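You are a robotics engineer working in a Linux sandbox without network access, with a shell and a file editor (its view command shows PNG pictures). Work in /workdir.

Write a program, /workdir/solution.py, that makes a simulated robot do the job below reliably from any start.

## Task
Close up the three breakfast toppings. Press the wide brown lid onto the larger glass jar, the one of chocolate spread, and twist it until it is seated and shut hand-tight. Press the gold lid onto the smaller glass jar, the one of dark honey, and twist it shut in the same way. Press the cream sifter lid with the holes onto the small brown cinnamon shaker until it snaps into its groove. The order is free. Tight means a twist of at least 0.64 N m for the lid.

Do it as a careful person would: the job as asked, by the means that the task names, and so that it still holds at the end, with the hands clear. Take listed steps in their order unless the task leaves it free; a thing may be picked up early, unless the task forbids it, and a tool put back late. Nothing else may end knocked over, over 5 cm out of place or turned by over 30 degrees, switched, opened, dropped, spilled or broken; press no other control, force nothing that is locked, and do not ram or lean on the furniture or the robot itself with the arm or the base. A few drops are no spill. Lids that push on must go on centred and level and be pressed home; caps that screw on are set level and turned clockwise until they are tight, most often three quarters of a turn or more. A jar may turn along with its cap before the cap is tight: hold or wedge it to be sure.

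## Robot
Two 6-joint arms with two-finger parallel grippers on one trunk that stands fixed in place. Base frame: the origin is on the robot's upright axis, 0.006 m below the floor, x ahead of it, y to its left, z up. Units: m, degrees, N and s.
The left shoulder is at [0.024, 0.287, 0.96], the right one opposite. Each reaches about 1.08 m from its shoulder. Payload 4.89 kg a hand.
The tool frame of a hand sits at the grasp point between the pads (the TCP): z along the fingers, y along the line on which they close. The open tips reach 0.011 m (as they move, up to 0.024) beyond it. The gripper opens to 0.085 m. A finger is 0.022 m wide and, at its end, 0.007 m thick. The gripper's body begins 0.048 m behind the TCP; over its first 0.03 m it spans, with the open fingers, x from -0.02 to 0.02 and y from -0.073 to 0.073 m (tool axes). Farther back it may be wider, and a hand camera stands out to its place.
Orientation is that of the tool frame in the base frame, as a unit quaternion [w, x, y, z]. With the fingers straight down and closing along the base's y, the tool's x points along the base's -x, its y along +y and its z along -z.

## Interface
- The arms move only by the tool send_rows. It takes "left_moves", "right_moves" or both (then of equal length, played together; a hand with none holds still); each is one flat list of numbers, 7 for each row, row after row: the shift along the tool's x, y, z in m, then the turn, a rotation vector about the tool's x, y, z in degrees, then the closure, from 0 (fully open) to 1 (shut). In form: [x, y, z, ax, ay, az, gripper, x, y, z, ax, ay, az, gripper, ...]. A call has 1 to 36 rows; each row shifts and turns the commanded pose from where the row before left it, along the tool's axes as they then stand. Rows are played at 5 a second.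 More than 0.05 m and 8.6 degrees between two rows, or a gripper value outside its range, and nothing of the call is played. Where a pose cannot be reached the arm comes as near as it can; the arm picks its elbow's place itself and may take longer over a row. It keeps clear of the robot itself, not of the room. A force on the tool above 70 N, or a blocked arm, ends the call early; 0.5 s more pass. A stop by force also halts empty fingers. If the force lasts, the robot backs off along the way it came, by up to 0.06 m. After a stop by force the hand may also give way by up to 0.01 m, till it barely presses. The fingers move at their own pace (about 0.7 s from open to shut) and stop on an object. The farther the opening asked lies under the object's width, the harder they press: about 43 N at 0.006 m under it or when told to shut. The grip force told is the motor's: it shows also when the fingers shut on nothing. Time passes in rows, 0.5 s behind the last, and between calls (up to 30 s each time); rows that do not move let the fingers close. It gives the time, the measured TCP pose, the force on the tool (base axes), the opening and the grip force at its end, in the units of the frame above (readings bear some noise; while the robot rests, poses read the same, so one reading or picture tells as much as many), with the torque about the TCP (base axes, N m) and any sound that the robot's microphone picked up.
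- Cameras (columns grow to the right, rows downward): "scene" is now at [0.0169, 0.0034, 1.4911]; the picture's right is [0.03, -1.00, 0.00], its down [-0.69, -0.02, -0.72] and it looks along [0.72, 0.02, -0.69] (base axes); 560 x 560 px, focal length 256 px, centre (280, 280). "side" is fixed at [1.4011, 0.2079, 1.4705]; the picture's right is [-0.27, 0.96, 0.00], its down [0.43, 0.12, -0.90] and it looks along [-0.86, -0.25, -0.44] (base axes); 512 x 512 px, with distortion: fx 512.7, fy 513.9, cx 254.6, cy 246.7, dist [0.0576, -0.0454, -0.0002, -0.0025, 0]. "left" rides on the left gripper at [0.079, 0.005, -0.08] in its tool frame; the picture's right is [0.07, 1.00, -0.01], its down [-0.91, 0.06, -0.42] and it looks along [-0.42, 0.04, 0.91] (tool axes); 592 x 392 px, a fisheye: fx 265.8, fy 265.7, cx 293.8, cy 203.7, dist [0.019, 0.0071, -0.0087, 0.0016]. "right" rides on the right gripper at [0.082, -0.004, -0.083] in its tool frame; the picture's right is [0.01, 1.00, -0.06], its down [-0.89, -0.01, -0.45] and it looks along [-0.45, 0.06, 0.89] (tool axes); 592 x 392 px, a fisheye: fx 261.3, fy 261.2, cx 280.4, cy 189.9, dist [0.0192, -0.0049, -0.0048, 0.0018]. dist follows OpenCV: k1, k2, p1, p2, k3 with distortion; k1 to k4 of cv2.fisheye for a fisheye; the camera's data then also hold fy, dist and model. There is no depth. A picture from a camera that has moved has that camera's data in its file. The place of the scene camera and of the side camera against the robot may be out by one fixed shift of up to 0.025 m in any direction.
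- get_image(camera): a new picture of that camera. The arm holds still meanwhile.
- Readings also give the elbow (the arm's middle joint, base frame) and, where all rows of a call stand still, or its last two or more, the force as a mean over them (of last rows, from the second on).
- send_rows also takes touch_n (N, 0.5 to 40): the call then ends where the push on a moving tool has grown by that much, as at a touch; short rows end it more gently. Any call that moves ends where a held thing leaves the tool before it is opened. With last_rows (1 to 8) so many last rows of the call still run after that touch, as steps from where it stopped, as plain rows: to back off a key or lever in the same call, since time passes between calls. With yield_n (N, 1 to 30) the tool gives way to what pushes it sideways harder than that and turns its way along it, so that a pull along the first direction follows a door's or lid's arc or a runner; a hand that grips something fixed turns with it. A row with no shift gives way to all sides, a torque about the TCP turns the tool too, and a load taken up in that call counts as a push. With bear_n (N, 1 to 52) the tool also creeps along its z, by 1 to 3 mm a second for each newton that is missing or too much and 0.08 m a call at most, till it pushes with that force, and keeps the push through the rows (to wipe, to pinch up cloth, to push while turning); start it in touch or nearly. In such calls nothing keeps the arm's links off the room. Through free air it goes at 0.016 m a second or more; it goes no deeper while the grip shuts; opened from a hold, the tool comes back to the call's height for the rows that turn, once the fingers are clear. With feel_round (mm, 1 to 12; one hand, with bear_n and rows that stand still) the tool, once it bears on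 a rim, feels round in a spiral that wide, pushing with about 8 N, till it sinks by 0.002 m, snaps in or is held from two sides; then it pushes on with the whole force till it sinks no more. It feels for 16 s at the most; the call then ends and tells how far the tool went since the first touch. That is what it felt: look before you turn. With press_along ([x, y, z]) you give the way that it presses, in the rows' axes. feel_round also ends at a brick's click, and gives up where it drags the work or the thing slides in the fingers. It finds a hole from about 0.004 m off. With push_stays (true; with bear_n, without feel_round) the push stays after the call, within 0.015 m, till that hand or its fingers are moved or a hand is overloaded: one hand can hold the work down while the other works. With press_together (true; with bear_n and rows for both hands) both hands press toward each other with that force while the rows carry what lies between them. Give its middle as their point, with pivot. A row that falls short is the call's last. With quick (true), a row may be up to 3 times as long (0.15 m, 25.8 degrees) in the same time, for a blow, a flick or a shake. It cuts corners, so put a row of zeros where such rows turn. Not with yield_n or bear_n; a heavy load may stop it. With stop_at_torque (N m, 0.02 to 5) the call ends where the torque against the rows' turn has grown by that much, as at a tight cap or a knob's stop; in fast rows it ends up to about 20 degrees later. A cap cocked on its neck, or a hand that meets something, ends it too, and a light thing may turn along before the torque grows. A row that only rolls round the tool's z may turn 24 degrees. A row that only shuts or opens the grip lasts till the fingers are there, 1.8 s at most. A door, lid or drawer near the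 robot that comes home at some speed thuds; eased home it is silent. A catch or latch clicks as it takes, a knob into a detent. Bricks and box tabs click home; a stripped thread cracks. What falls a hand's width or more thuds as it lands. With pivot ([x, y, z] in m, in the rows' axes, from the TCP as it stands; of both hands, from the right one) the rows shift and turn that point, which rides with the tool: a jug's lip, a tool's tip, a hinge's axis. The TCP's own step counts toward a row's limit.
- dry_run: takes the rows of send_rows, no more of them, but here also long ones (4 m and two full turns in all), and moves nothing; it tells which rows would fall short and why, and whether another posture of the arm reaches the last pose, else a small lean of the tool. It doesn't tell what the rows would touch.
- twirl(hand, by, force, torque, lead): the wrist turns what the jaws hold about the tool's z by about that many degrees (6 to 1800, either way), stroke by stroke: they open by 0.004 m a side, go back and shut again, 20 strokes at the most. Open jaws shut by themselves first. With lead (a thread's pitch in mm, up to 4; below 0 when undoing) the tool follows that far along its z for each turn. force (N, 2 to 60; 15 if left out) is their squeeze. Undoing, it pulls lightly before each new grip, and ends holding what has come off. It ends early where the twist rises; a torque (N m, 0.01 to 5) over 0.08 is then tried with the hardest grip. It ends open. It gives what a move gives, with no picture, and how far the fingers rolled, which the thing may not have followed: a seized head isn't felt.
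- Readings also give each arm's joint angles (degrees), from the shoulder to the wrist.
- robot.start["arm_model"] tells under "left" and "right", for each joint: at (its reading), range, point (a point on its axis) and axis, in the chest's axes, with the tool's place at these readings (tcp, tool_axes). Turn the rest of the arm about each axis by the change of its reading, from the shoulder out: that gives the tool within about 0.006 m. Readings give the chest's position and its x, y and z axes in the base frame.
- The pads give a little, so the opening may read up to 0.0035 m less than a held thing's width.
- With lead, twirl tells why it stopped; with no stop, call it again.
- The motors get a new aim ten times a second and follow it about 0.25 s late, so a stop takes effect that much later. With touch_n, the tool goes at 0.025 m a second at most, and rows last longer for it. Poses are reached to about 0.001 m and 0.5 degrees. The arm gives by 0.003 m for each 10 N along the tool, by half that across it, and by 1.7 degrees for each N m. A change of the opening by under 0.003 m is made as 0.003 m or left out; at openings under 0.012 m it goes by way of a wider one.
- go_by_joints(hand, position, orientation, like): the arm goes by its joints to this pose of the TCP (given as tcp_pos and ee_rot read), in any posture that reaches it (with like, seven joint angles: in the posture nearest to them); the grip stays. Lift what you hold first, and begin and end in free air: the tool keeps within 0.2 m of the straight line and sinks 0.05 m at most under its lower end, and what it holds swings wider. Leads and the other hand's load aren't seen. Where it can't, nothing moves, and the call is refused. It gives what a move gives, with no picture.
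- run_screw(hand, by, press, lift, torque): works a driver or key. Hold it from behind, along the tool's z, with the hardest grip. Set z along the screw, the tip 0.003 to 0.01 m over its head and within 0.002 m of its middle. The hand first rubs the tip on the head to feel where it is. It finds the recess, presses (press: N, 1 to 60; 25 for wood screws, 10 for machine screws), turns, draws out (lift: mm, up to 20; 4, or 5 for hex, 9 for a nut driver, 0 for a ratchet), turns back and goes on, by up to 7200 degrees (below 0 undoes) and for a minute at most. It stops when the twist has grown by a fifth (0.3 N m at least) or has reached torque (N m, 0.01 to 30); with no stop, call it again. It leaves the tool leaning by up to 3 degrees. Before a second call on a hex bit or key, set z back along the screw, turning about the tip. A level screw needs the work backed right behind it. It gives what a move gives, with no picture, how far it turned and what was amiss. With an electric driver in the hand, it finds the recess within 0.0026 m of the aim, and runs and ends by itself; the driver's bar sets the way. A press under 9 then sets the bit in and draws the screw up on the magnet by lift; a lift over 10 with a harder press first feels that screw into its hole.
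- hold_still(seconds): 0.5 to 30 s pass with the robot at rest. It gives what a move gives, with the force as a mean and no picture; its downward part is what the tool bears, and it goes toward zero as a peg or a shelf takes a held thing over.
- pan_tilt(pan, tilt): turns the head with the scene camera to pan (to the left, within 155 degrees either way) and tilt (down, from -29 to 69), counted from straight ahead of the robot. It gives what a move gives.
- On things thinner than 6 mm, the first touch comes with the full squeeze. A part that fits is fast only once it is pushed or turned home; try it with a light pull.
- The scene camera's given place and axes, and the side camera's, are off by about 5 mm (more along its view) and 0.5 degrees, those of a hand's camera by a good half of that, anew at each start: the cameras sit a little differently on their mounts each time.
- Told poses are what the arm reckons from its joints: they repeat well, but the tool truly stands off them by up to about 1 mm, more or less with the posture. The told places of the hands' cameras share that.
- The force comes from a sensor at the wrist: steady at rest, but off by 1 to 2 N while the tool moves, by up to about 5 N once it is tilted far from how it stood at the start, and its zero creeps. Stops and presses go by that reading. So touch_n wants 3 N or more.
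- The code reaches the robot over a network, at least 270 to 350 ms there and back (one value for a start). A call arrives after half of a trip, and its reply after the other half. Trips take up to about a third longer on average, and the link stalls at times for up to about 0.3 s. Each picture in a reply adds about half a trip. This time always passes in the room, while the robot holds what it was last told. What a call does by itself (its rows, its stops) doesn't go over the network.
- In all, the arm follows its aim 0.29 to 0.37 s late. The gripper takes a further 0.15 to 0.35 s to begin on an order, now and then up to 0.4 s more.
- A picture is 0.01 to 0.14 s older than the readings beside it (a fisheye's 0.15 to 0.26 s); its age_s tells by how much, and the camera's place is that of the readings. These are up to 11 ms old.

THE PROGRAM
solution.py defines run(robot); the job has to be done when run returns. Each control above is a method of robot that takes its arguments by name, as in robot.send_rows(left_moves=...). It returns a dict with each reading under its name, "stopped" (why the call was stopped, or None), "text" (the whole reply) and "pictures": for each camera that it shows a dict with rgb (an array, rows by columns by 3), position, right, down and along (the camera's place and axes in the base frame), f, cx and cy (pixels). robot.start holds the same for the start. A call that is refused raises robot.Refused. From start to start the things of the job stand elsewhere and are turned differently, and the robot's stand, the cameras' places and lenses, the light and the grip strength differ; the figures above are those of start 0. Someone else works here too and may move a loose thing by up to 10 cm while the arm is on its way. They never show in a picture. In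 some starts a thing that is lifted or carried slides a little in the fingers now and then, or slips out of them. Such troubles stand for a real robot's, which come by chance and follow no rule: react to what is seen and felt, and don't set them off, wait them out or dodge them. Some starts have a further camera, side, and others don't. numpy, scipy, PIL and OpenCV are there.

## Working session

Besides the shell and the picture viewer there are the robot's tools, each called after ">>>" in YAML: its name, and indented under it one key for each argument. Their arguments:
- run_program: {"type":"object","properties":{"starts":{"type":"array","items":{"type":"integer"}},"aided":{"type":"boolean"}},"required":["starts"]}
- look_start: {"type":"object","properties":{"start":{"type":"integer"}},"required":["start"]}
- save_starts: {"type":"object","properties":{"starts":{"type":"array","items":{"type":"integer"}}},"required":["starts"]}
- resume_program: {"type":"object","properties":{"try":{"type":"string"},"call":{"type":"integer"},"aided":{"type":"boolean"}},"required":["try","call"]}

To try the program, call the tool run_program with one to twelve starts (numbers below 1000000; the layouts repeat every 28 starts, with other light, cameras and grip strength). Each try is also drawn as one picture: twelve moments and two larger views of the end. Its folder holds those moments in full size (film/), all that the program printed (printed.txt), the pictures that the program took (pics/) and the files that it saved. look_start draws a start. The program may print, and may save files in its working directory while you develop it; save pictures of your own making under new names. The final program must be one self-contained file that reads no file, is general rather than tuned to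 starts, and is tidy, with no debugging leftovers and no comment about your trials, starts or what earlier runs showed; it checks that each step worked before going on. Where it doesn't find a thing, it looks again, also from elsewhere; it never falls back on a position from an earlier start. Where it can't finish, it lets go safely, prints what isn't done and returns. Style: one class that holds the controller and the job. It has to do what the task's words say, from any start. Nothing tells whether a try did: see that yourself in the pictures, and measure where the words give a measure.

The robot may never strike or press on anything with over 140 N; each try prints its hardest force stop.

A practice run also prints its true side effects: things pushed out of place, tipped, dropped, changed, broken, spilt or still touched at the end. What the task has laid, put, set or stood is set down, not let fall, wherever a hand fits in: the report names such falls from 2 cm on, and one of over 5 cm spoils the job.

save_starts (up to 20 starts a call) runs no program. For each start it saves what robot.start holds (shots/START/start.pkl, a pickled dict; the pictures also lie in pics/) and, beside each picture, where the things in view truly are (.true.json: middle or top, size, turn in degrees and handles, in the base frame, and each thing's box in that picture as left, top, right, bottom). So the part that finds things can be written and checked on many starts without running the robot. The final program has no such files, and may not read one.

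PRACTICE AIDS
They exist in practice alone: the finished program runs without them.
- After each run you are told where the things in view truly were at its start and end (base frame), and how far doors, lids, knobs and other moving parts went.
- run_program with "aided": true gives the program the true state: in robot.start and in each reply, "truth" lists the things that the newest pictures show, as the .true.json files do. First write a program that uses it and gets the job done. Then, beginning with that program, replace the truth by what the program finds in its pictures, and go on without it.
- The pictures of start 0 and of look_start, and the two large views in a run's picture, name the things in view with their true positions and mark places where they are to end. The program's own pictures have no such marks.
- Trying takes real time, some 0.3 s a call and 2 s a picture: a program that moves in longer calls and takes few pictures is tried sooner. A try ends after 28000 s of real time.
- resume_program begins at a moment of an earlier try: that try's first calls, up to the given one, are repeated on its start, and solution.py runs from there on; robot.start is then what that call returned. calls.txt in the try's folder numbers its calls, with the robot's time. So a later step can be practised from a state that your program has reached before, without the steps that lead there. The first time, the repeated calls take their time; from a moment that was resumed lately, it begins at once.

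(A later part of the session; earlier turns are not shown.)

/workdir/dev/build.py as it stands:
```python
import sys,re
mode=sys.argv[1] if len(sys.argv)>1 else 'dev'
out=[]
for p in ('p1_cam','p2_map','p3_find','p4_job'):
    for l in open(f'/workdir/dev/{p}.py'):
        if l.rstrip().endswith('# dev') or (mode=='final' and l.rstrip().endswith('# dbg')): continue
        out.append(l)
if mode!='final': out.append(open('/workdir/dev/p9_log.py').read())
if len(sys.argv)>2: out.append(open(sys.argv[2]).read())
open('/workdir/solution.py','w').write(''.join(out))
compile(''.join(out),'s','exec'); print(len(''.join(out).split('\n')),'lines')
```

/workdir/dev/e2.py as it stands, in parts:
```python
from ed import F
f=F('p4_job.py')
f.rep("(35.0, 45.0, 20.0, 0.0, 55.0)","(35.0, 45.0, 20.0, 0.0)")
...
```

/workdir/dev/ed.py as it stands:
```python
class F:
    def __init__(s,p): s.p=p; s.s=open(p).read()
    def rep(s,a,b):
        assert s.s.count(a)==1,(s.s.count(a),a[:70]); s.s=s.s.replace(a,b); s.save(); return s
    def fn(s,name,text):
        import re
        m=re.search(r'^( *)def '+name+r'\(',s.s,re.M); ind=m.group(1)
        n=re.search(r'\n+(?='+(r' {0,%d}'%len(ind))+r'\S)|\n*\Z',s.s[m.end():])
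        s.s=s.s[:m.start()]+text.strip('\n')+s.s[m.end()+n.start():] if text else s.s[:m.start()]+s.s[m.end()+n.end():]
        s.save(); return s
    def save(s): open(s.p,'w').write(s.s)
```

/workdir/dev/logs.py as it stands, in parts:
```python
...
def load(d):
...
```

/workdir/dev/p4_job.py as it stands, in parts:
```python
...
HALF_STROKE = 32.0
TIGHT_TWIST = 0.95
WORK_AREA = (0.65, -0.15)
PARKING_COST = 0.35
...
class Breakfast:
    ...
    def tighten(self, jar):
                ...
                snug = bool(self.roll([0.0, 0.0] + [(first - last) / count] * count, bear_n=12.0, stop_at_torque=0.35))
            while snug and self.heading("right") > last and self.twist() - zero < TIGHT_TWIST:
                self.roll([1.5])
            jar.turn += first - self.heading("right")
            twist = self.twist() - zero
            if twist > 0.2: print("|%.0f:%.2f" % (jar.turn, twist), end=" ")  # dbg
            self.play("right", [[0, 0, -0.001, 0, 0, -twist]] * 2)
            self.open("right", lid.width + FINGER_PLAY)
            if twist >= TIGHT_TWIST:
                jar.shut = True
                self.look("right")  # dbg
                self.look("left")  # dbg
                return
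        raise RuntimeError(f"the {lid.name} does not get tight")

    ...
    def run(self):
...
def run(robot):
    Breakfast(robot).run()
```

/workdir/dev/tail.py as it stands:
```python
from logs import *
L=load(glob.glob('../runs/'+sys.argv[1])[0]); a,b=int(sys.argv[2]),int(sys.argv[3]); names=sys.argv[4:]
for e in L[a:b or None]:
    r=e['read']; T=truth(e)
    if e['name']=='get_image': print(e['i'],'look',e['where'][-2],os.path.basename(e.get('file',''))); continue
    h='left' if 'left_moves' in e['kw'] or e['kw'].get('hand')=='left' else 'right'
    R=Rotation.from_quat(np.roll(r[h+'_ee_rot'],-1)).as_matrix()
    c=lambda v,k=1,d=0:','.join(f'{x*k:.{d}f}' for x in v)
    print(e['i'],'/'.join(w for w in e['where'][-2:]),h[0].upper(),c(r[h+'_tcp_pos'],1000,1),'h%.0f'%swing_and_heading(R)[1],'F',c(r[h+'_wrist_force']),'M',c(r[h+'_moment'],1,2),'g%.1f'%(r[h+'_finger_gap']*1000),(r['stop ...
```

>>> run_program:
  starts: [74,80,79,69,68,67,75,82]

```text
start 74: the program ran to its end; ended at 681 s after 322 calls; force stops 0; side effects: none; picture: runs/025_start74/film.png
truly, at the start (base frame, m): cinnamon shaker middle [0.477, 0.122, 0.94], turned -114.0 degrees; choc spread jar middle [0.824, -0.179, 0.972], turned 138.0 degrees; honey jar middle [0.732, -0.316, 0.965], turned -10.0 degrees; breakfast bowl middle [0.483, -0.043, 0.95], turned -52.0 degrees; sifter lid middle [0.585, 0.161, 0.924], turned -3.0 degrees; lid middle [0.5, -0.298, 0.927], turned -6.0 degrees; eggshell middle [0.631, 0.24, 0.93], turned -13.0 degrees; quarter-cup measure middle [0.672, -0.045, 0.928], turned 128.0 degrees; half-cup measure middle [0.691, 0.144, 0.933], turned -150.0 degrees; small plastic cup middle [0.746, 0.075, 0.935], turned -36.0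 degrees; spoon middle [0.557, -0.194, 0.925], turned 6.0 degrees; eggshell middle [0.684, 0.28, 0.938], turned -8.0 degrees; lid middle [0.623, -0.421, 0.924], turned -11.0 degrees; glass measuring jug middle [0.553, 0.378, 0.964], turned 24.0 degrees; canister lid middle [0.776, 0.354, 1.051], turned 25.0 degrees; blue-rimmed ramekin middle [0.836, 0.179, 0.948], turned 59.0 degrees
truly, at the end (base frame, m): cinnamon shaker middle [0.477, 0.121, 0.94], turned -114.0 degrees; choc spread jar middle [0.827, -0.181, 0.972], turned 134.0 degrees; honey jar middle [0.731, -0.319, 0.965], turned -10.0 degrees; glass measuring jug middle [0.553, 0.378, 0.964], turned 24.0 degrees; canister lid middle [0.776, 0.354, 1.051], turned 25.0 degrees; lid middle [0.731, -0.319, 1.009], turned 79.0 degrees; eggshell middle [0.684, 0.28, 0.938], turned -8.0 degrees; eggshell middle [0.631, 0.24, 0.93], turned -13.0 degrees; oats canister middle [0.776, 0.354, 0.976], turned 25.0 degrees; sifter lid middle [0.477, 0.121, 0.967], turned -9.0 degrees; spoon middle [0.557, -0.194, 0.925], turned 6.0 degrees; apple middle [0.783, -0.726, 0.951], turned -24.0 degrees; half-cup measure middle [0.691, 0.144, 0.933], turned -150.0 degrees; kitchen scale middle [0.46, -0.845, 0.926], turned -97.0 degrees
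truly, parts that move: top utensil unit drawer slides from 0 (shut) to 445 (open) mm: 0 at the start, 0 to 0 on the way, 0 at the end; pantry cupboard drawer slides from 0 (shut) to 445 (open) mm: 0 at the start, 0 to 0 on the way, 0 at the end
|picked sif 10 0.86 |d 2.9 |f 25.0 |end 3.9 |carry r cho 19 |picked bro 160 0.61 |d 0.3 tt|pressed 13.6 |276:0.95 |carry r cho 19 |carry r hon 4 |picked gol -10 0.77 |d 7.6 |pressed 7.6 |271:0.81 |273:1.09 |carry r hon 4

start 80: the program ran to its end; ended at 687 s after 292 calls; force stops 0; side effects: none; picture: runs/025_start80/film.png
truly, at the start (base frame, m): cinnamon shaker middle [0.507, 0.218, 0.937], turned 18.0 degrees; choc spread jar middle [0.791, -0.104, 0.969], turned -19.0 degrees; honey jar middle [0.92, 0.169, 0.962], turned 63.0 degrees; breakfast bowl middle [0.552, 0.084, 0.948], turned 7.0 degrees; quarter-cup measure middle [0.636, 0.192, 0.926], turned 177.0 degrees; half-cup measure middle [0.622, 0.302, 0.93], turned -151.0 degrees; sifter lid middle [0.476, 0.365, 0.922], turned 3.0 degrees; lid middle [0.676, -0.147, 0.924], turned 9.0 degrees; eggshell middle [0.606, 0.405, 0.927], turned 26.0 degrees; small plastic cup middle [0.733, 0.256, 0.932], turned 22.0 degrees; lid middle [0.741, -0.216, 0.921], turned 10.0 degrees; spoon middle [0.639, -0.049, 0.922], turned 53.0 degrees; glass measuring jug middle [0.473, 0.487, 0.961], turned 63.0 degrees; blue-rimmed ramekin middle [0.767, 0.382, 0.945], turned 66.0 degrees; eggshell middle [0.645, 0.514, 0.935], turned -41.0 degrees
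truly, at the end (base frame, m): cinnamon shaker middle [0.507, 0.218, 0.937], turned 18.0 degrees; choc spread jar middle [0.791, -0.104, 0.969], turned -20.0 degrees; honey jar middle [0.919, 0.168, 0.962], turned 62.0 degrees; glass measuring jug middle [0.473, 0.487, 0.961], turned 63.0 degrees; eggshell middle [0.606, 0.405, 0.927], turned 26.0 degrees; half-cup measure middle [0.622, 0.302, 0.93], turned -151.0 degrees; sifter lid middle [0.507, 0.218, 0.964], turned 3.0 degrees; eggshell middle [0.645, 0.514, 0.935], turned -41.0 degrees; canister lid middle [0.758, 0.571, 1.049], turned 11.0 degrees; kitchen scale middle [0.678, -0.693, 0.923], turned -84.0 degrees; kitchen scale tare button middle [0.598, -0.757, 0.933], slid to -0.0 (shut 0.0, open 0.002); blue-rimmed ramekin middle [0.767, 0.382, 0.945], turned 66.0 degrees; small plastic cup middle [0.733, 0.256, 0.932], turned 22.0 degrees; quarter-cup measure middle [0.636, 0.192, 0.926], turned 177.0 degrees; oats canister middle [0.758, 0.571, 0.973], turned 11.0 degrees; breakfast bowl middle [0.552, 0.084, 0.948], turned 7.0 degrees
truly, parts that move: kitchen scale tare button slides from 0 (shut) to 2 (open) mm: -0 at the start, -0 to -0 on the way, -0 at the end; pantry cupboard drawer slides from 0 (shut) to 445 (open) mm: 0 at the start, 0 to 0 on the way, 0 at the end; top utensil unit drawer slides from 0 (shut) to 445 (open) mm: 0 at the start, 0 to 0 on the way, 0 at the end
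|picked sif 120 0.85 |d 0.1 ttt|f 25.0 |end 3.8 |picked bro 150 0.65 |d 13.5 |pressed 13.4 |272:1.44 |carry l hon 30 |picked gol 20 0.77 |d 0.2 tt|pressed 7.5 |273:1.22 |carry l hon 30

start 79: the program ran to its end; ended at 785 s after 322 calls; force stops 0; side effects: none; picture: runs/025_start79/film.png
truly, at the start (base frame, m): cinnamon shaker middle [0.537, 0.225, 0.94], turned -56.0 degrees; choc spread jar middle [0.797, -0.117, 0.972], turned 85.0 degrees; honey jar middle [0.946, 0.183, 0.965], turned -19.0 degrees; breakfast bowl middle [0.553, 0.094, 0.951], turned 33.0 degrees; sifter lid middle [0.533, 0.374, 0.925], turned 4.0 degrees; glass measuring jug middle [0.565, 0.489, 0.964], turned 54.0 degrees; eggshell middle [0.624, 0.4, 0.93], turned 43.0 degrees; lid middle [0.661, -0.222, 0.927], turned 5.0 degrees
truly, at the end (base frame, m): cinnamon shaker middle [0.538, 0.224, 0.94], turned -56.0 degrees; choc spread jar middle [0.796, -0.117, 0.972], turned 90.0 degrees; honey jar middle [0.949, 0.182, 0.965], turned -20.0 degrees; glass measuring jug middle [0.565, 0.489, 0.964], turned 54.0 degrees; canister lid middle [0.718, 0.556, 1.052], turned -36.0 degrees; eggshell middle [0.624, 0.4, 0.93], turned 43.0 degrees; sifter lid middle [0.538, 0.224, 0.967], turned 4.0 degrees; eggshell middle [0.683, 0.442, 0.938], turned 3.0 degrees; half-cup measure middle [0.673, 0.299, 0.933], turned -155.0 degrees; oats canister middle [0.718, 0.556, 0.976], turned -36.0 degrees; kitchen scale middle [0.686, -0.704, 0.926], turned -85.0 degrees; kitchen scale tare button middle [0.605, -0.766, 0.936], slid to -0.0 (shut 0.0, open 0.002); small plastic cup middle [0.779, 0.238, 0.935], turned -3.0 degrees; breakfast bowl middle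 [0.553, 0.094, 0.951], turned 33.0 degrees; blue-rimmed ramekin middle [0.86, 0.362, 0.948], turned 59.0 degrees; quarter-cup measure middle [0.718, 0.141, 0.929], turned 129.0 degrees
truly, parts that move: kitchen scale tare button slides from 0 (shut) to 2 (open) mm: -0 at the start, -0 to -0 on the way, -0 at the end; pantry cupboard drawer slides from 0 (shut) to 445 (open) mm: 0 at the start, 0 to 0 on the way, 0 at the end; top utensil unit drawer slides from 0 (shut) to 445 (open) mm: 0 at the start, 0 to 0 on the way, 0 at the end
|picked sif 60 0.88 |d 3.0 |f 25.0 |end 4.3 |picked bro 170 0.59 |d 13.6 |pressed 13.6 |267:1.25 |carry r cho 11 |carry l hon 29 |picked gol -70 0.72 |d 7.5 |pressed 7.7 |272:1.25 |carry l hon 29 |carry r cho 11

start 69: the program ran to its end; ended at 743 s after 331 calls; force stops 0; side effects: none; picture: runs/025_start69/film.png
truly, at the start (base frame, m): cinnamon shaker middle [0.512, 0.194, 0.937], turned 170.0 degrees; choc spread jar middle [0.843, -0.101, 0.969], turned 118.0 degrees; honey jar middle [0.886, 0.12, 0.962], turned -20.0 degrees; spoon middle [0.554, -0.125, 0.922], turned -28.0 degrees; lid middle [0.657, -0.273, 0.924], turned 2.0 degrees; breakfast bowl middle [0.519, 0.047, 0.948], turned 5.0 degrees; sifter lid middle [0.501, 0.34, 0.922], turned 3.0 degrees; lid middle [0.791, -0.329, 0.921], turned 7.0 degrees; eggshell middle [0.613, 0.351, 0.928], turned -25.0 degrees; quarter-cup measure middle [0.675, 0.134, 0.926], turned 146.0 degrees; glass measuring jug middle [0.564, 0.488, 0.961], turned -10.0 degrees
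truly, at the end (base frame, m): cinnamon shaker middle [0.512, 0.195, 0.937], turned 170.0 degrees; choc spread jar middle [0.841, -0.102, 0.969], turned 115.0 degrees; honey jar middle [0.884, 0.115, 0.962], turned -20.0 degrees; glass measuring jug middle [0.564, 0.488, 0.961], turned -10.0 degrees; canister lid middle [0.697, 0.559, 1.049], turned 44.0 degrees; eggshell middle [0.613, 0.351, 0.928], turned -25.0 degrees; eggshell middle [0.681, 0.436, 0.936], turned 29.0 degrees; sifter lid middle [0.512, 0.195, 0.964], turned 3.0 degrees; oats canister middle [0.697, 0.559, 0.973], turned 44.0 degrees; half-cup measure middle [0.692, 0.288, 0.93], turned -131.0 degrees; kitchen scale middle [0.615, -0.736, 0.923], turned -88.0 degrees; kitchen scale tare button middle [0.531, -0.794, 0.933], slid to -0.0 (shut 0.0, open 0.002); small plastic cup middle [0.751, 0.166, 0.932], turned 27.0 degrees; quarter-cup measure middle [0.675, 0.134, 0.926], turned 146.0 degrees; blue-rimmed ramekin middle [0.833, 0.233, 0.945], turned 40.0 degrees; spoon middle [0.554, -0.125, 0.922], turned -28.0 degrees
truly, parts that move: kitchen scale tare button slides from 0 (shut) to 2 (open) mm: -0 at the start, -0 to -0 on the way, -0 at the end; top utensil unit drawer slides from 0 (shut) to 445 (open) mm: 0 at the start, 0 to 0 on the way, 0 at the end; pantry cupboard drawer slides from 0 (shut) to 445 (open) mm: 0 at the start, 0 to 0 on the way, 0 at the end
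|picked sif 120 0.77 |d 0.0 ttttt|f 25.0 |end 3.7 |carry r cho 4 |picked bro 170 0.61 |d 0.4 t|pressed 13.6 |272:1.17 |carry r cho 4 |carry l hon 27 |picked gol -70 0.74 |slid -7 -9 |slid -7 -9 |d 7.9 |slid -7 -9 |pressed 8.1 |256:0.47 |274:1.32 |carry l hon 27

start 68: the program ran to its end; ended at 743 s after 326 calls; force stops 0; side effects: none; picture: runs/025_start68/film.png
truly, at the start (base frame, m): cinnamon shaker middle [0.477, 0.273, 0.937], turned 34.0 degrees; choc spread jar middle [0.858, -0.112, 0.969], turned 145.0 degrees; honey jar middle [0.867, 0.12, 0.962], turned -83.0 degrees; sifter lid middle [0.482, 0.383, 0.921], turned -2.0 degrees; half-cup measure middle [0.641, 0.3, 0.93], turned -144.0 degrees; eggshell middle [0.61, 0.425, 0.927], turned 0.0 degrees; glass measuring jug middle [0.475, 0.516, 0.961], turned 21.0 degrees; eggshell middle [0.657, 0.46, 0.936], turned 1.0 degrees; lid middle [0.568, -0.191, 0.924], turned 5.0 degrees; breakfast bowl middle [0.539, 0.123, 0.947], turned 36.0 degrees; small plastic cup middle [0.734, 0.22, 0.932], turned 36.0 degrees; quarter-cup measure middle [0.662, 0.17, 0.925], turned 139.0 degrees; canister lid middle [0.761, 0.59, 1.048], turned 6.0 degrees; blue-rimmed ramekin middle [0.806, 0.319, 0.945], turned -14.0 degrees; spoon middle [0.612, -0.039, 0.922], turned 43.0 degrees; oats canister middle [0.761, 0.59, 0.973], turned 6.0 degrees
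truly, at the end (base frame, m): cinnamon shaker middle [0.478, 0.272, 0.937], turned 34.0 degrees; choc spread jar middle [0.855, -0.111, 0.969], turned 149.0 degrees; honey jar middle [0.868, 0.121, 0.962], turned -83.0 degrees; sifter lid middle [0.478, 0.272, 0.963], turned -3.0 degrees; glass measuring jug middle [0.475, 0.516, 0.961], turned 21.0 degrees; eggshell middle [0.61, 0.425, 0.927], turned 0.0 degrees; eggshell middle [0.657, 0.46, 0.936], turned 1.0 degrees; kitchen scale middle [0.625, -0.686, 0.923], turned -87.0 degrees; half-cup measure middle [0.641, 0.3, 0.93], turned -144.0 degrees; kitchen scale tare button middle [0.542, -0.745, 0.933], slid to -0.0 (shut 0.0, open 0.002); canister lid middle [0.761, 0.59, 1.048], turned 6.0 degrees; oats canister middle [0.761, 0.59, 0.973], turned 6.0 degrees; small plastic cup middle [0.734, 0.22, 0.932], turned 36.0 degrees; blue-rimmed ramekin middle [0.806, 0.319, 0.945], turned -14.0 degrees; breakfast bowl middle [0.539, 0.123, 0.947], turned 36.0 degrees; quarter-cup measure middle [0.662, 0.17, 0.925], turned 139.0 degrees
truly, parts that move: kitchen scale tare button slides from 0 (shut) to 2 (open) mm: -0 at the start, -0 to -0 on the way, -0 at the end; pantry cupboard drawer slides from 0 (shut) to 445 (open) mm: 0 at the start, 0 to 0 on the way, 0 at the end; top utensil unit drawer slides from 0 (shut) to 445 (open) mm: 0 at the start, 0 to 0 on the way, 0 at the end
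|picked sif 70 0.87 |d 0.0 ttt|f 25.0 |end 4.1 |carry r cho 5 |picked bro 170 0.63 |d -0.2 tt|pressed 13.4 |266:1.25 |carry r cho 5 |carry l hon 22 |picked gol -70 0.74 |d 7.7 |pressed 7.7 |274:1.23 |carry l hon 22

start 67: the program ran to its end; ended at 724 s after 324 calls; force stops 0; side effects: none; picture: runs/025_start67/film.png
truly, at the start (base frame, m): cinnamon shaker middle [0.427, 0.257, 0.925], turned -12.0 degrees; choc spread jar middle [0.853, 0.052, 0.957], turned -172.0 degrees; honey jar middle [0.801, -0.054, 0.95], turned -103.0 degrees; sifter lid middle [0.482, 0.36, 0.91], turned 6.0 degrees; breakfast bowl middle [0.494, 0.11, 0.936], turned 25.0 degrees; half-cup measure middle [0.62, 0.347, 0.918], turned -138.0 degrees; small plastic cup middle [0.657, 0.255, 0.92], turned 7.0 degrees; lid middle [0.66, -0.195, 0.912], turned 11.0 degrees; eggshell middle [0.548, 0.44, 0.915], turned 41.0 degrees; spoon middle [0.574, -0.064, 0.91], turned -23.0 degrees; glass measuring jug middle [0.452, 0.519, 0.949], turned -25.0 degrees; quarter-cup measure middle [0.676, 0.2, 0.914], turned -165.0 degrees; eggshell middle [0.595, 0.48, 0.924], turned 5.0 degrees; canister lid middle [0.656, 0.588, 1.037], turned 47.0 degrees; lid middle [0.775, -0.179, 0.909], turned 5.0 degrees; blue-rimmed ramekin middle [0.782, 0.41, 0.933], turned 37.0 degrees
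truly, at the end (base frame, m): cinnamon shaker middle [0.427, 0.257, 0.925], turned -12.0 degrees; choc spread jar middle [0.85, 0.05, 0.957], turned -172.0 degrees; honey jar middle [0.803, -0.053, 0.95], turned -105.0 degrees; canister lid middle [0.656, 0.588, 1.037], turned 47.0 degrees; eggshell middle [0.548, 0.44, 0.915], turned 41.0 degrees; glass measuring jug middle [0.452, 0.519, 0.949], turned -25.0 degrees; eggshell middle [0.595, 0.48, 0.924], turned 5.0 degrees; half-cup measure middle [0.62, 0.347, 0.918], turned -138.0 degrees; kitchen scale middle [0.641, -0.666, 0.911], turned -83.0 degrees; sifter lid middle [0.427, 0.257, 0.952], turned 6.0 degrees; kitchen scale tare button middle [0.562, -0.731, 0.921], slid to -0.0 (shut 0.0, open 0.002); oats canister middle [0.656, 0.588, 0.961], turned 47.0 degrees; small plastic cup middle [0.657, 0.255, 0.92], turned 7.0 degrees; blue-rimmed ramekin middle [0.782, 0.41, 0.933], turned 37.0 degrees; quarter-cup measure middle [0.676, 0.2, 0.914], turned -165.0 degrees; breakfast bowl middle [0.494, 0.11, 0.936], turned 25.0 degrees
truly, parts that move: kitchen scale tare button slides from 0 (shut) to 2 (open) mm: -0 at the start, -0 to -0 on the way, -0 at the end; pantry cupboard drawer slides from 0 (shut) to 445 (open) mm: 0 at the start, 0 to 0 on the way, 0 at the end; top utensil unit drawer slides from 0 (shut) to 445 (open) mm: 0 at the start, 0 to 0 on the way, 0 at the end
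|picked sif 60 0.84 |d 3.3 |f 25.0 |f 40.0 |end 4.7 |carry r hon 8 |picked gol -40 0.78 |d 7.8 |pressed 7.7 |255:0.21 |274:1.28 |carry r hon 8 Setback: the honey jar is no longer where it was.
|carry r hon 2 |carry r cho 15 |picked bro -80 0.65 |d 0.1 t|pressed 13.8 |272:1.40 |carry r cho 15

start 75: the program ran to its end; ended at 766 s after 345 calls; force stops 0; side effects: none; picture: runs/025_start75/film.png
truly, at the start (base frame, m): cinnamon shaker middle [0.468, 0.13, 0.925], turned -89.0 degrees; choc spread jar middle [0.682, -0.129, 0.957], turned 142.0 degrees; honey jar middle [0.797, -0.196, 0.95], turned 137.0 degrees; lid middle [0.558, -0.362, 0.912], turned -4.0 degrees; spoon middle [0.557, -0.182, 0.91], turned -30.0 degrees; breakfast bowl middle [0.49, -0.008, 0.935], turned -10.0 degrees; lid middle [0.651, -0.354, 0.909], turned -8.0 degrees; sifter lid middle [0.548, 0.241, 0.909], turned 2.0 degrees
truly, at the end (base frame, m): cinnamon shaker middle [0.469, 0.13, 0.925], turned -89.0 degrees; choc spread jar middle [0.683, -0.129, 0.957], turned 148.0 degrees; honey jar middle [0.796, -0.198, 0.95], turned 136.0 degrees; glass measuring jug middle [0.536, 0.374, 0.949], turned -26.0 degrees; canister lid middle [0.784, 0.421, 1.036], turned -20.0 degrees; eggshell middle [0.646, 0.321, 0.923], turned -4.0 degrees; eggshell middle [0.632, 0.274, 0.914], turned 9.0 degrees; oats canister middle [0.784, 0.421, 0.961], turned -20.0 degrees; apple middle [0.772, -0.642, 0.935], turned 71.0 degrees; half-cup measure middle [0.669, 0.188, 0.918], turned -149.0 degrees; sifter lid middle [0.469, 0.13, 0.951], turned 1.0 degrees; kitchen scale middle [0.51, -0.817, 0.911], turned -92.0 degrees; spoon middle [0.557, -0.182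, 0.91], turned -30.0 degrees; lid middle [0.683, -0.129, 1.005], turned 92.0 degrees; lid middle [0.796, -0.198, 0.994], turned 82.0 degrees; kitchen scale tare button middle [0.422, -0.869, 0.921], slid to -0.0 (shut 0.0, open 0.002)
truly, parts that move: kitchen scale tare button slides from 0 (shut) to 2 (open) mm: -0 at the start, -0 to -0 on the way, -0 at the end; top utensil unit drawer slides from 0 (shut) to 445 (open) mm: 0 at the start, 0 to 0 on the way, 0 at the end; pantry cupboard drawer slides from 0 (shut) to 445 (open) mm: 0 at the start, 0 to 0 on the way, 0 at the end
|picked sif 50 0.86 |d 2.9 |f 25.0 |f 40.0 |f 52.0 |end 4.2 |carry r cho 8 |picked bro -40 0.72 |d 13.5 |pressed 13.4 |267:1.32 |carry r cho 8 |carry r cho 14 |carry r hon 3 |picked gol 160 0.75 |d 7.5 |pressed 7.4 |270:1.07 |carry r hon 3 |carry r cho 13

start 82: the program ran to its end; ended at 665 s after 295 calls; force stops 0; side effects: none; picture: runs/025_start82/film.png
truly, at the start (base frame, m): cinnamon shaker middle [0.458, 0.267, 0.927], turned -136.0 degrees; choc spread jar middle [0.676, -0.055, 0.959], turned 6.0 degrees; honey jar middle [0.771, -0.01, 0.952], turned 84.0 degrees; lid middle [0.598, -0.196, 0.914], turned 3.0 degrees; sifter lid middle [0.446, 0.392, 0.911], turned 4.0 degrees; half-cup measure middle [0.602, 0.329, 0.92], turned -140.0 degrees; eggshell middle [0.548, 0.424, 0.917], turned 32.0 degrees; breakfast bowl middle [0.445, 0.136, 0.938], turned 47.0 degrees; glass measuring jug middle [0.428, 0.524, 0.951], turned -1.0 degrees; spoon middle [0.525, 0.037, 0.912], turned 58.0 degrees; eggshell middle [0.597, 0.481, 0.925], turned 2.0 degrees; small plastic cup middle [0.684, 0.266, 0.922], turned -21.0 degrees; quarter-cup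 measure middle [0.631, 0.187, 0.915], turned 102.0 degrees; lid middle [0.762, -0.154, 0.911], turned -1.0 degrees; blue-rimmed ramekin middle [0.784, 0.345, 0.935], turned 2.0 degrees
truly, at the end (base frame, m): cinnamon shaker middle [0.458, 0.266, 0.927], turned -136.0 degrees; choc spread jar middle [0.675, -0.051, 0.959], turned 4.0 degrees; honey jar middle [0.77, -0.009, 0.952], turned 84.0 degrees; kitchen scale middle [0.578, -0.665, 0.913], turned -86.0 degrees; eggshell middle [0.548, 0.424, 0.917], turned 32.0 degrees; half-cup measure middle [0.602, 0.329, 0.92], turned -140.0 degrees; sifter lid middle [0.458, 0.266, 0.954], turned 4.0 degrees; eggshell middle [0.597, 0.481, 0.925], turned 2.0 degrees; glass measuring jug middle [0.428, 0.524, 0.951], turned -1.0 degrees; kitchen scale tare button middle [0.495, -0.726, 0.923], slid to -0.0 (shut 0.0, open 0.002); canister lid middle [0.635, 0.671, 1.038], turned 25.0 degrees; small plastic cup middle [0.684, 0.266, 0.922], turned -21.0 degrees; blue-rimmed ramekin middle [0.784, 0.345, 0.935], turned 2.0 degrees; apple middle [0.834, -0.479, 0.936], turned 73.0 degrees; quarter-cup measure middle [0.631, 0.187, 0.915], turned 102.0 degrees; oats canister middle [0.635, 0.671, 0.963], turned 25.0 degrees
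truly, parts that move: kitchen scale tare button slides from 0 (shut) to 2 (open) mm: -0 at the start, -0 to -0 on the way, -0 at the end; pantry cupboard drawer slides from 0 (shut) to 445 (open) mm: 0 at the start, 0 to 0 on the way, 0 at the end; top utensil unit drawer slides from 0 (shut) to 445 (open) mm: 0 at the start, 0 to 0 on the way, 0 at the end
|picked sif 80 0.88 |d 3.1 |f 25.0 |f 40.0 |end 4.4 |picked bro 170 0.48 |d 13.6 |pressed 13.6 |275:1.22 |carry r cho 17 |carry r hon 13 |picked gol -70 0.78 |d 7.5 |pressed 7.5 |273:1.29 |carry r hon 13 |carry r cho 17
```

```bash
cd /workdir/dev && cat pics.py mont.py && python - <<'EOF'
from logs import *
L=load('../runs/025_start67')
I=[e['i'] for e in L if 'put_back' in e['where']]
print(I[0])
import subprocess
print(subprocess.run(['python','tail.py','025_start67',str(I[0]+6),str(I[0]+46)],capture_output=True,text=True).stdout)
for e in L[I[0]:I[0]+50]:
    if 'places' in e: print(e['i'],e['places']['honey jar'])
EOF
```

```text
from logs import *
L=load(glob.glob('../runs/'+sys.argv[1])[0])
G=[e for e in L[int(sys.argv[2]):int(sys.argv[3])] if e['name']=='get_image' and (len(sys.argv)<5 or e['where'][-2] in sys.argv[4:])]
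a=[cv2.putText(cv2.imread(e['file']),f"{e['i']} {e['where'][-2]}",(5,20),0,0.6,(0,255,255),2) for e in G][:12]; a+=[a[0]*0]*(-len(a)%3)
cv2.imwrite('/tmp/a.png',np.vstack([np.hstack(a[i:i+3]) for i in range(0,len(a),3)]))
import sys,cv2,numpy as np
def mont(ims,cols,out=None):
    h=max(i.shape[0] for i in ims); w=max(i.shape[1] for i in ims)
    ims=[np.pad(i,((0,h-i.shape[0]),(0,w-i.shape[1]),(0,0))) for i in ims]
    while len(ims)%cols: ims.append(ims[0]*0)
    m=np.vstack([np.hstack(ims[i:i+cols]) for i in range(0,len(ims),cols)])
    if out: cv2.imwrite(out,m)
    return m
if __name__=='__main__':
    out,cols,sc=sys.argv[1],int(sys.argv[2]),float(sys.argv[3])
    mont([cv2.resize(cv2.imread(f),None,fx=sc,fy=sc,interpolation=cv2.INTER_CUBIC if sc>1 else cv2.INTER_AREA) for f in sys.argv[4:]],cols,out)
167
173 look look 210_right.png
174 travel/move R 730.1,-33.8,1062.7 h175 F -2,1,1 M -0.16,-0.10,-0.12 g85.3   
175 look look 212_right.png
176 carry_jar/move R 730.2,-35.2,1033.9 h175 F -2,0,1 M -0.07,-0.14,-0.05 g85.3   
177 carry_jar/feel R 731.1,-35.2,1011.4 h175 F -2,0,1 M -0.09,-0.14,-0.07 g85.3   
178 shut/stay R 731.1,-35.2,1011.7 h175 F -2,1,2 M -0.11,-0.14,-0.07 g58.5   
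179 look look 216_right.png
180 carry_jar/move R 730.5,-35.5,1015.2 h175 F -2,0,-3 M -0.09,-0.11,-0.06 g58.5   
181 carry_jar/move R 800.8,-55.2,1020.6 h175 F -3,-1,5 M -0.08,-0.11,-0.05 g55.8   
182 look look 219_right.png
183 carry_jar/feel R 800.8,-55.2,1020.7 h175 F -2,0,2 M -0.01,-0.16,-0.05 g55.8 stopped in row 3 (right hand):  
184 open/stay R 800.3,-54.4,1020.5 h175 F -2,0,1 M -0.11,-0.12,-0.08 g85.3   
185 rise/move R 800.4,-54.4,1062.5 h175 F -2,0,1 M -0.11,-0.15,-0.08 g85.3   
186 look look 224_right.png
187 open/stay R 800.4,-54.4,1062.4 h175 F -2,0,1 M -0.11,-0.18,-0.09 g85.3   
188 open/stay L 549.9,399.2,1202.5 h-175 F 1,0,0 M 0.06,0.03,-0.01 g84.7   
189 travel/move R 520.9,-500.4,1142.2 h135 F -0,1,-0 M -0.08,0.01,-0.01 g85.3   
190 travel/move R 615.3,-261.2,1061.8 h-120 F -0,0,-0 M -0.05,0.00,-0.01 g85.3   
191 look look 229_right.png
192 travel/move R 770.7,-54.2,1062.8 h145 F -2,0,0 M -0.05,-0.16,0.01 g85.3   
193 travel/move R 778.4,-42.7,1062.8 h160 F -2,0,1 M -0.05,-0.15,0.00 g85.3   
194 look look 233_right.png
195 travel/move R 838.5,63.6,1062.1 h160 F -2,1,0 M -0.10,-0.20,-0.02 g85.3   
196 look look 235_right.png
197 travel/move R 791.6,-54.2,1062.4 h175 F -3,1,1 M -0.11,-0.17,-0.12 g85.3   
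198 look look 237_right.png
199 carry_jar/move R 791.6,-54.2,1034.5 h175 F -3,0,2 M -0.08,-0.07,-0.09 g85.3   
200 carry_jar/feel R 791.7,-55.7,1010.1 h175 F -3,0,1 M -0.09,-0.13,-0.08 g85.3   
201 shut/stay R 792.4,-55.3,1010.7 h175 F -4,1,1 M -0.08,-0.13,-0.11 g58.8   
202 look look 241_right.png
203 carry_jar/move R 791.6,-54.0,1014.8 h175 F -2,0,-3 M -0.09,-0.12,-0.09 g58.8   
204 carry_jar/move R 801.6,-54.5,1016.6 h175 F -3,0,-3 M -0.08,-0.18,-0.10 g58.8   
205 look look 244_right.png
206 carry_jar/feel R 801.7,-53.8,1011.0 h175 F -3,0,-1 M -0.06,-0.04,-0.10 g58.8 stopped in row 6 (right hand):  
207 open/stay R 801.7,-53.9,1011.1 h175 F -3,0,1 M -0.08,-0.15,-0.09 g85.3   
208 rise/move R 802.0,-54.1,1062.4 h175 F -2,1,1 M -0.11,-0.11,-0.14 g85.3   
209 look look 249_right.png
210 travel/move R 637.8,-236.1,1062.5 h-84 F -0,1,-0 M -0.13,-0.01,-0.03 g85.3   
211 travel/move R 614.5,-261.0,1062.2 h-120 F 0,1,-0 M -0.08,0.04,-0.01 g85.3   
212 look look 252_right.png

168 [ 0.7308 -0.0335]
171 [ 0.7308 -0.0335]
173 [ 0.7306 -0.0347]
175 [ 0.7306 -0.0347]
179 [ 0.7305 -0.0353]
182 [ 0.7305 -0.0353]
186 [ 0.8008 -0.0552]
191 [ 0.7922 -0.0543]
194 [ 0.7922 -0.0543]
196 [ 0.7916 -0.054 ]
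198 [ 0.7916 -0.054 ]
202 [ 0.7917 -0.0544]
205 [ 0.7917 -0.0544]
209 [ 0.8016 -0.0545]
212 [ 0.8025 -0.0544]
215 [ 0.8025 -0.0544]
```

View /workdir/runs/025_start67/film.png

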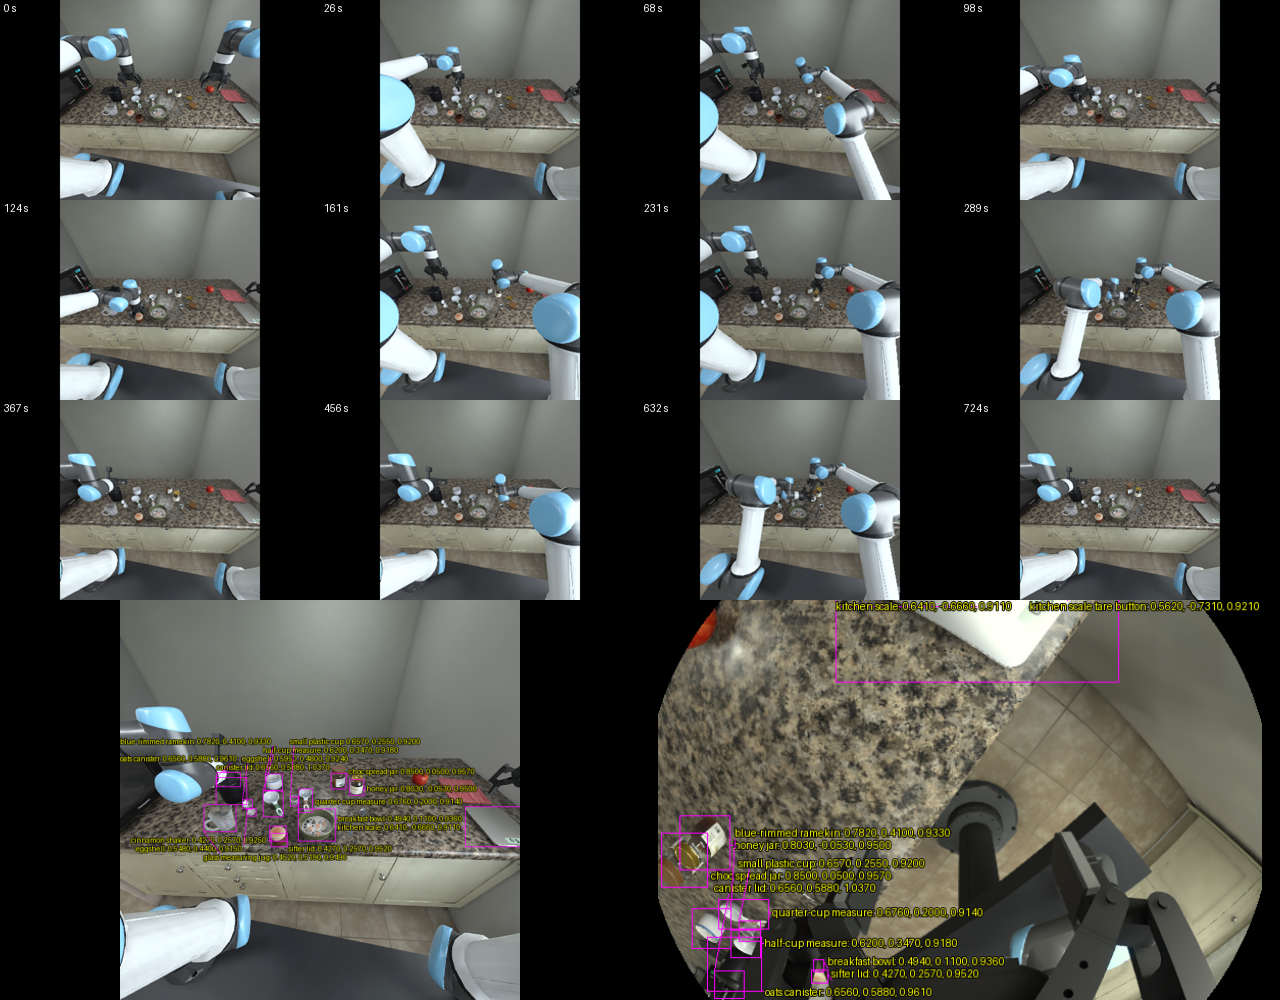

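```bash
cd /workdir/dev && cat > e3.py <<'EOF'
from ed import F
f=F('p4_job.py')
f.rep('''            if twist >= TIGHT_TWIST:
                jar.shut = True
''','''            if twist >= TIGHT_TWIST:
                if jar.turn < LEAST_TURN:
                    raise RuntimeError(f"the {lid.name} jams before it is seated")
                jar.shut = True
''')
f.rep("TIGHT_TWIST = 0.95\n","LEAST_TURN = 150.0\nTIGHT_TWIST = 0.95\n")
EOF
python e3.py; python build.py; cat x_drop.py
```

```text
1441 lines

_check = Breakfast.check_load
def check_load(self, hand):
    lid = self.loads[hand].lid
    if not hasattr(lid, 'tested'):
        lid.tested = True
        x = self.robot.start['left_tcp_pos'][0]
        k = int(np.argmin(np.abs(np.array([0.383, 0.4533, 0.3643, 0.3693, 0.366]) - x))) + len(lid.name) * 2
        off = [0.0, 0.006, 0.018, 0.045, 0.082][k % 5]
        print('|DROP', off, end=' ')
        self.move(hand, self.position(hand) - off * self.frame(hand)[:, 0], pace=0.02)
        self.open(hand)
        raise RuntimeError('test')
    _check(self, hand)
Breakfast.check_load = check_load
Breakfast.put_back = lambda self, jar: None
```

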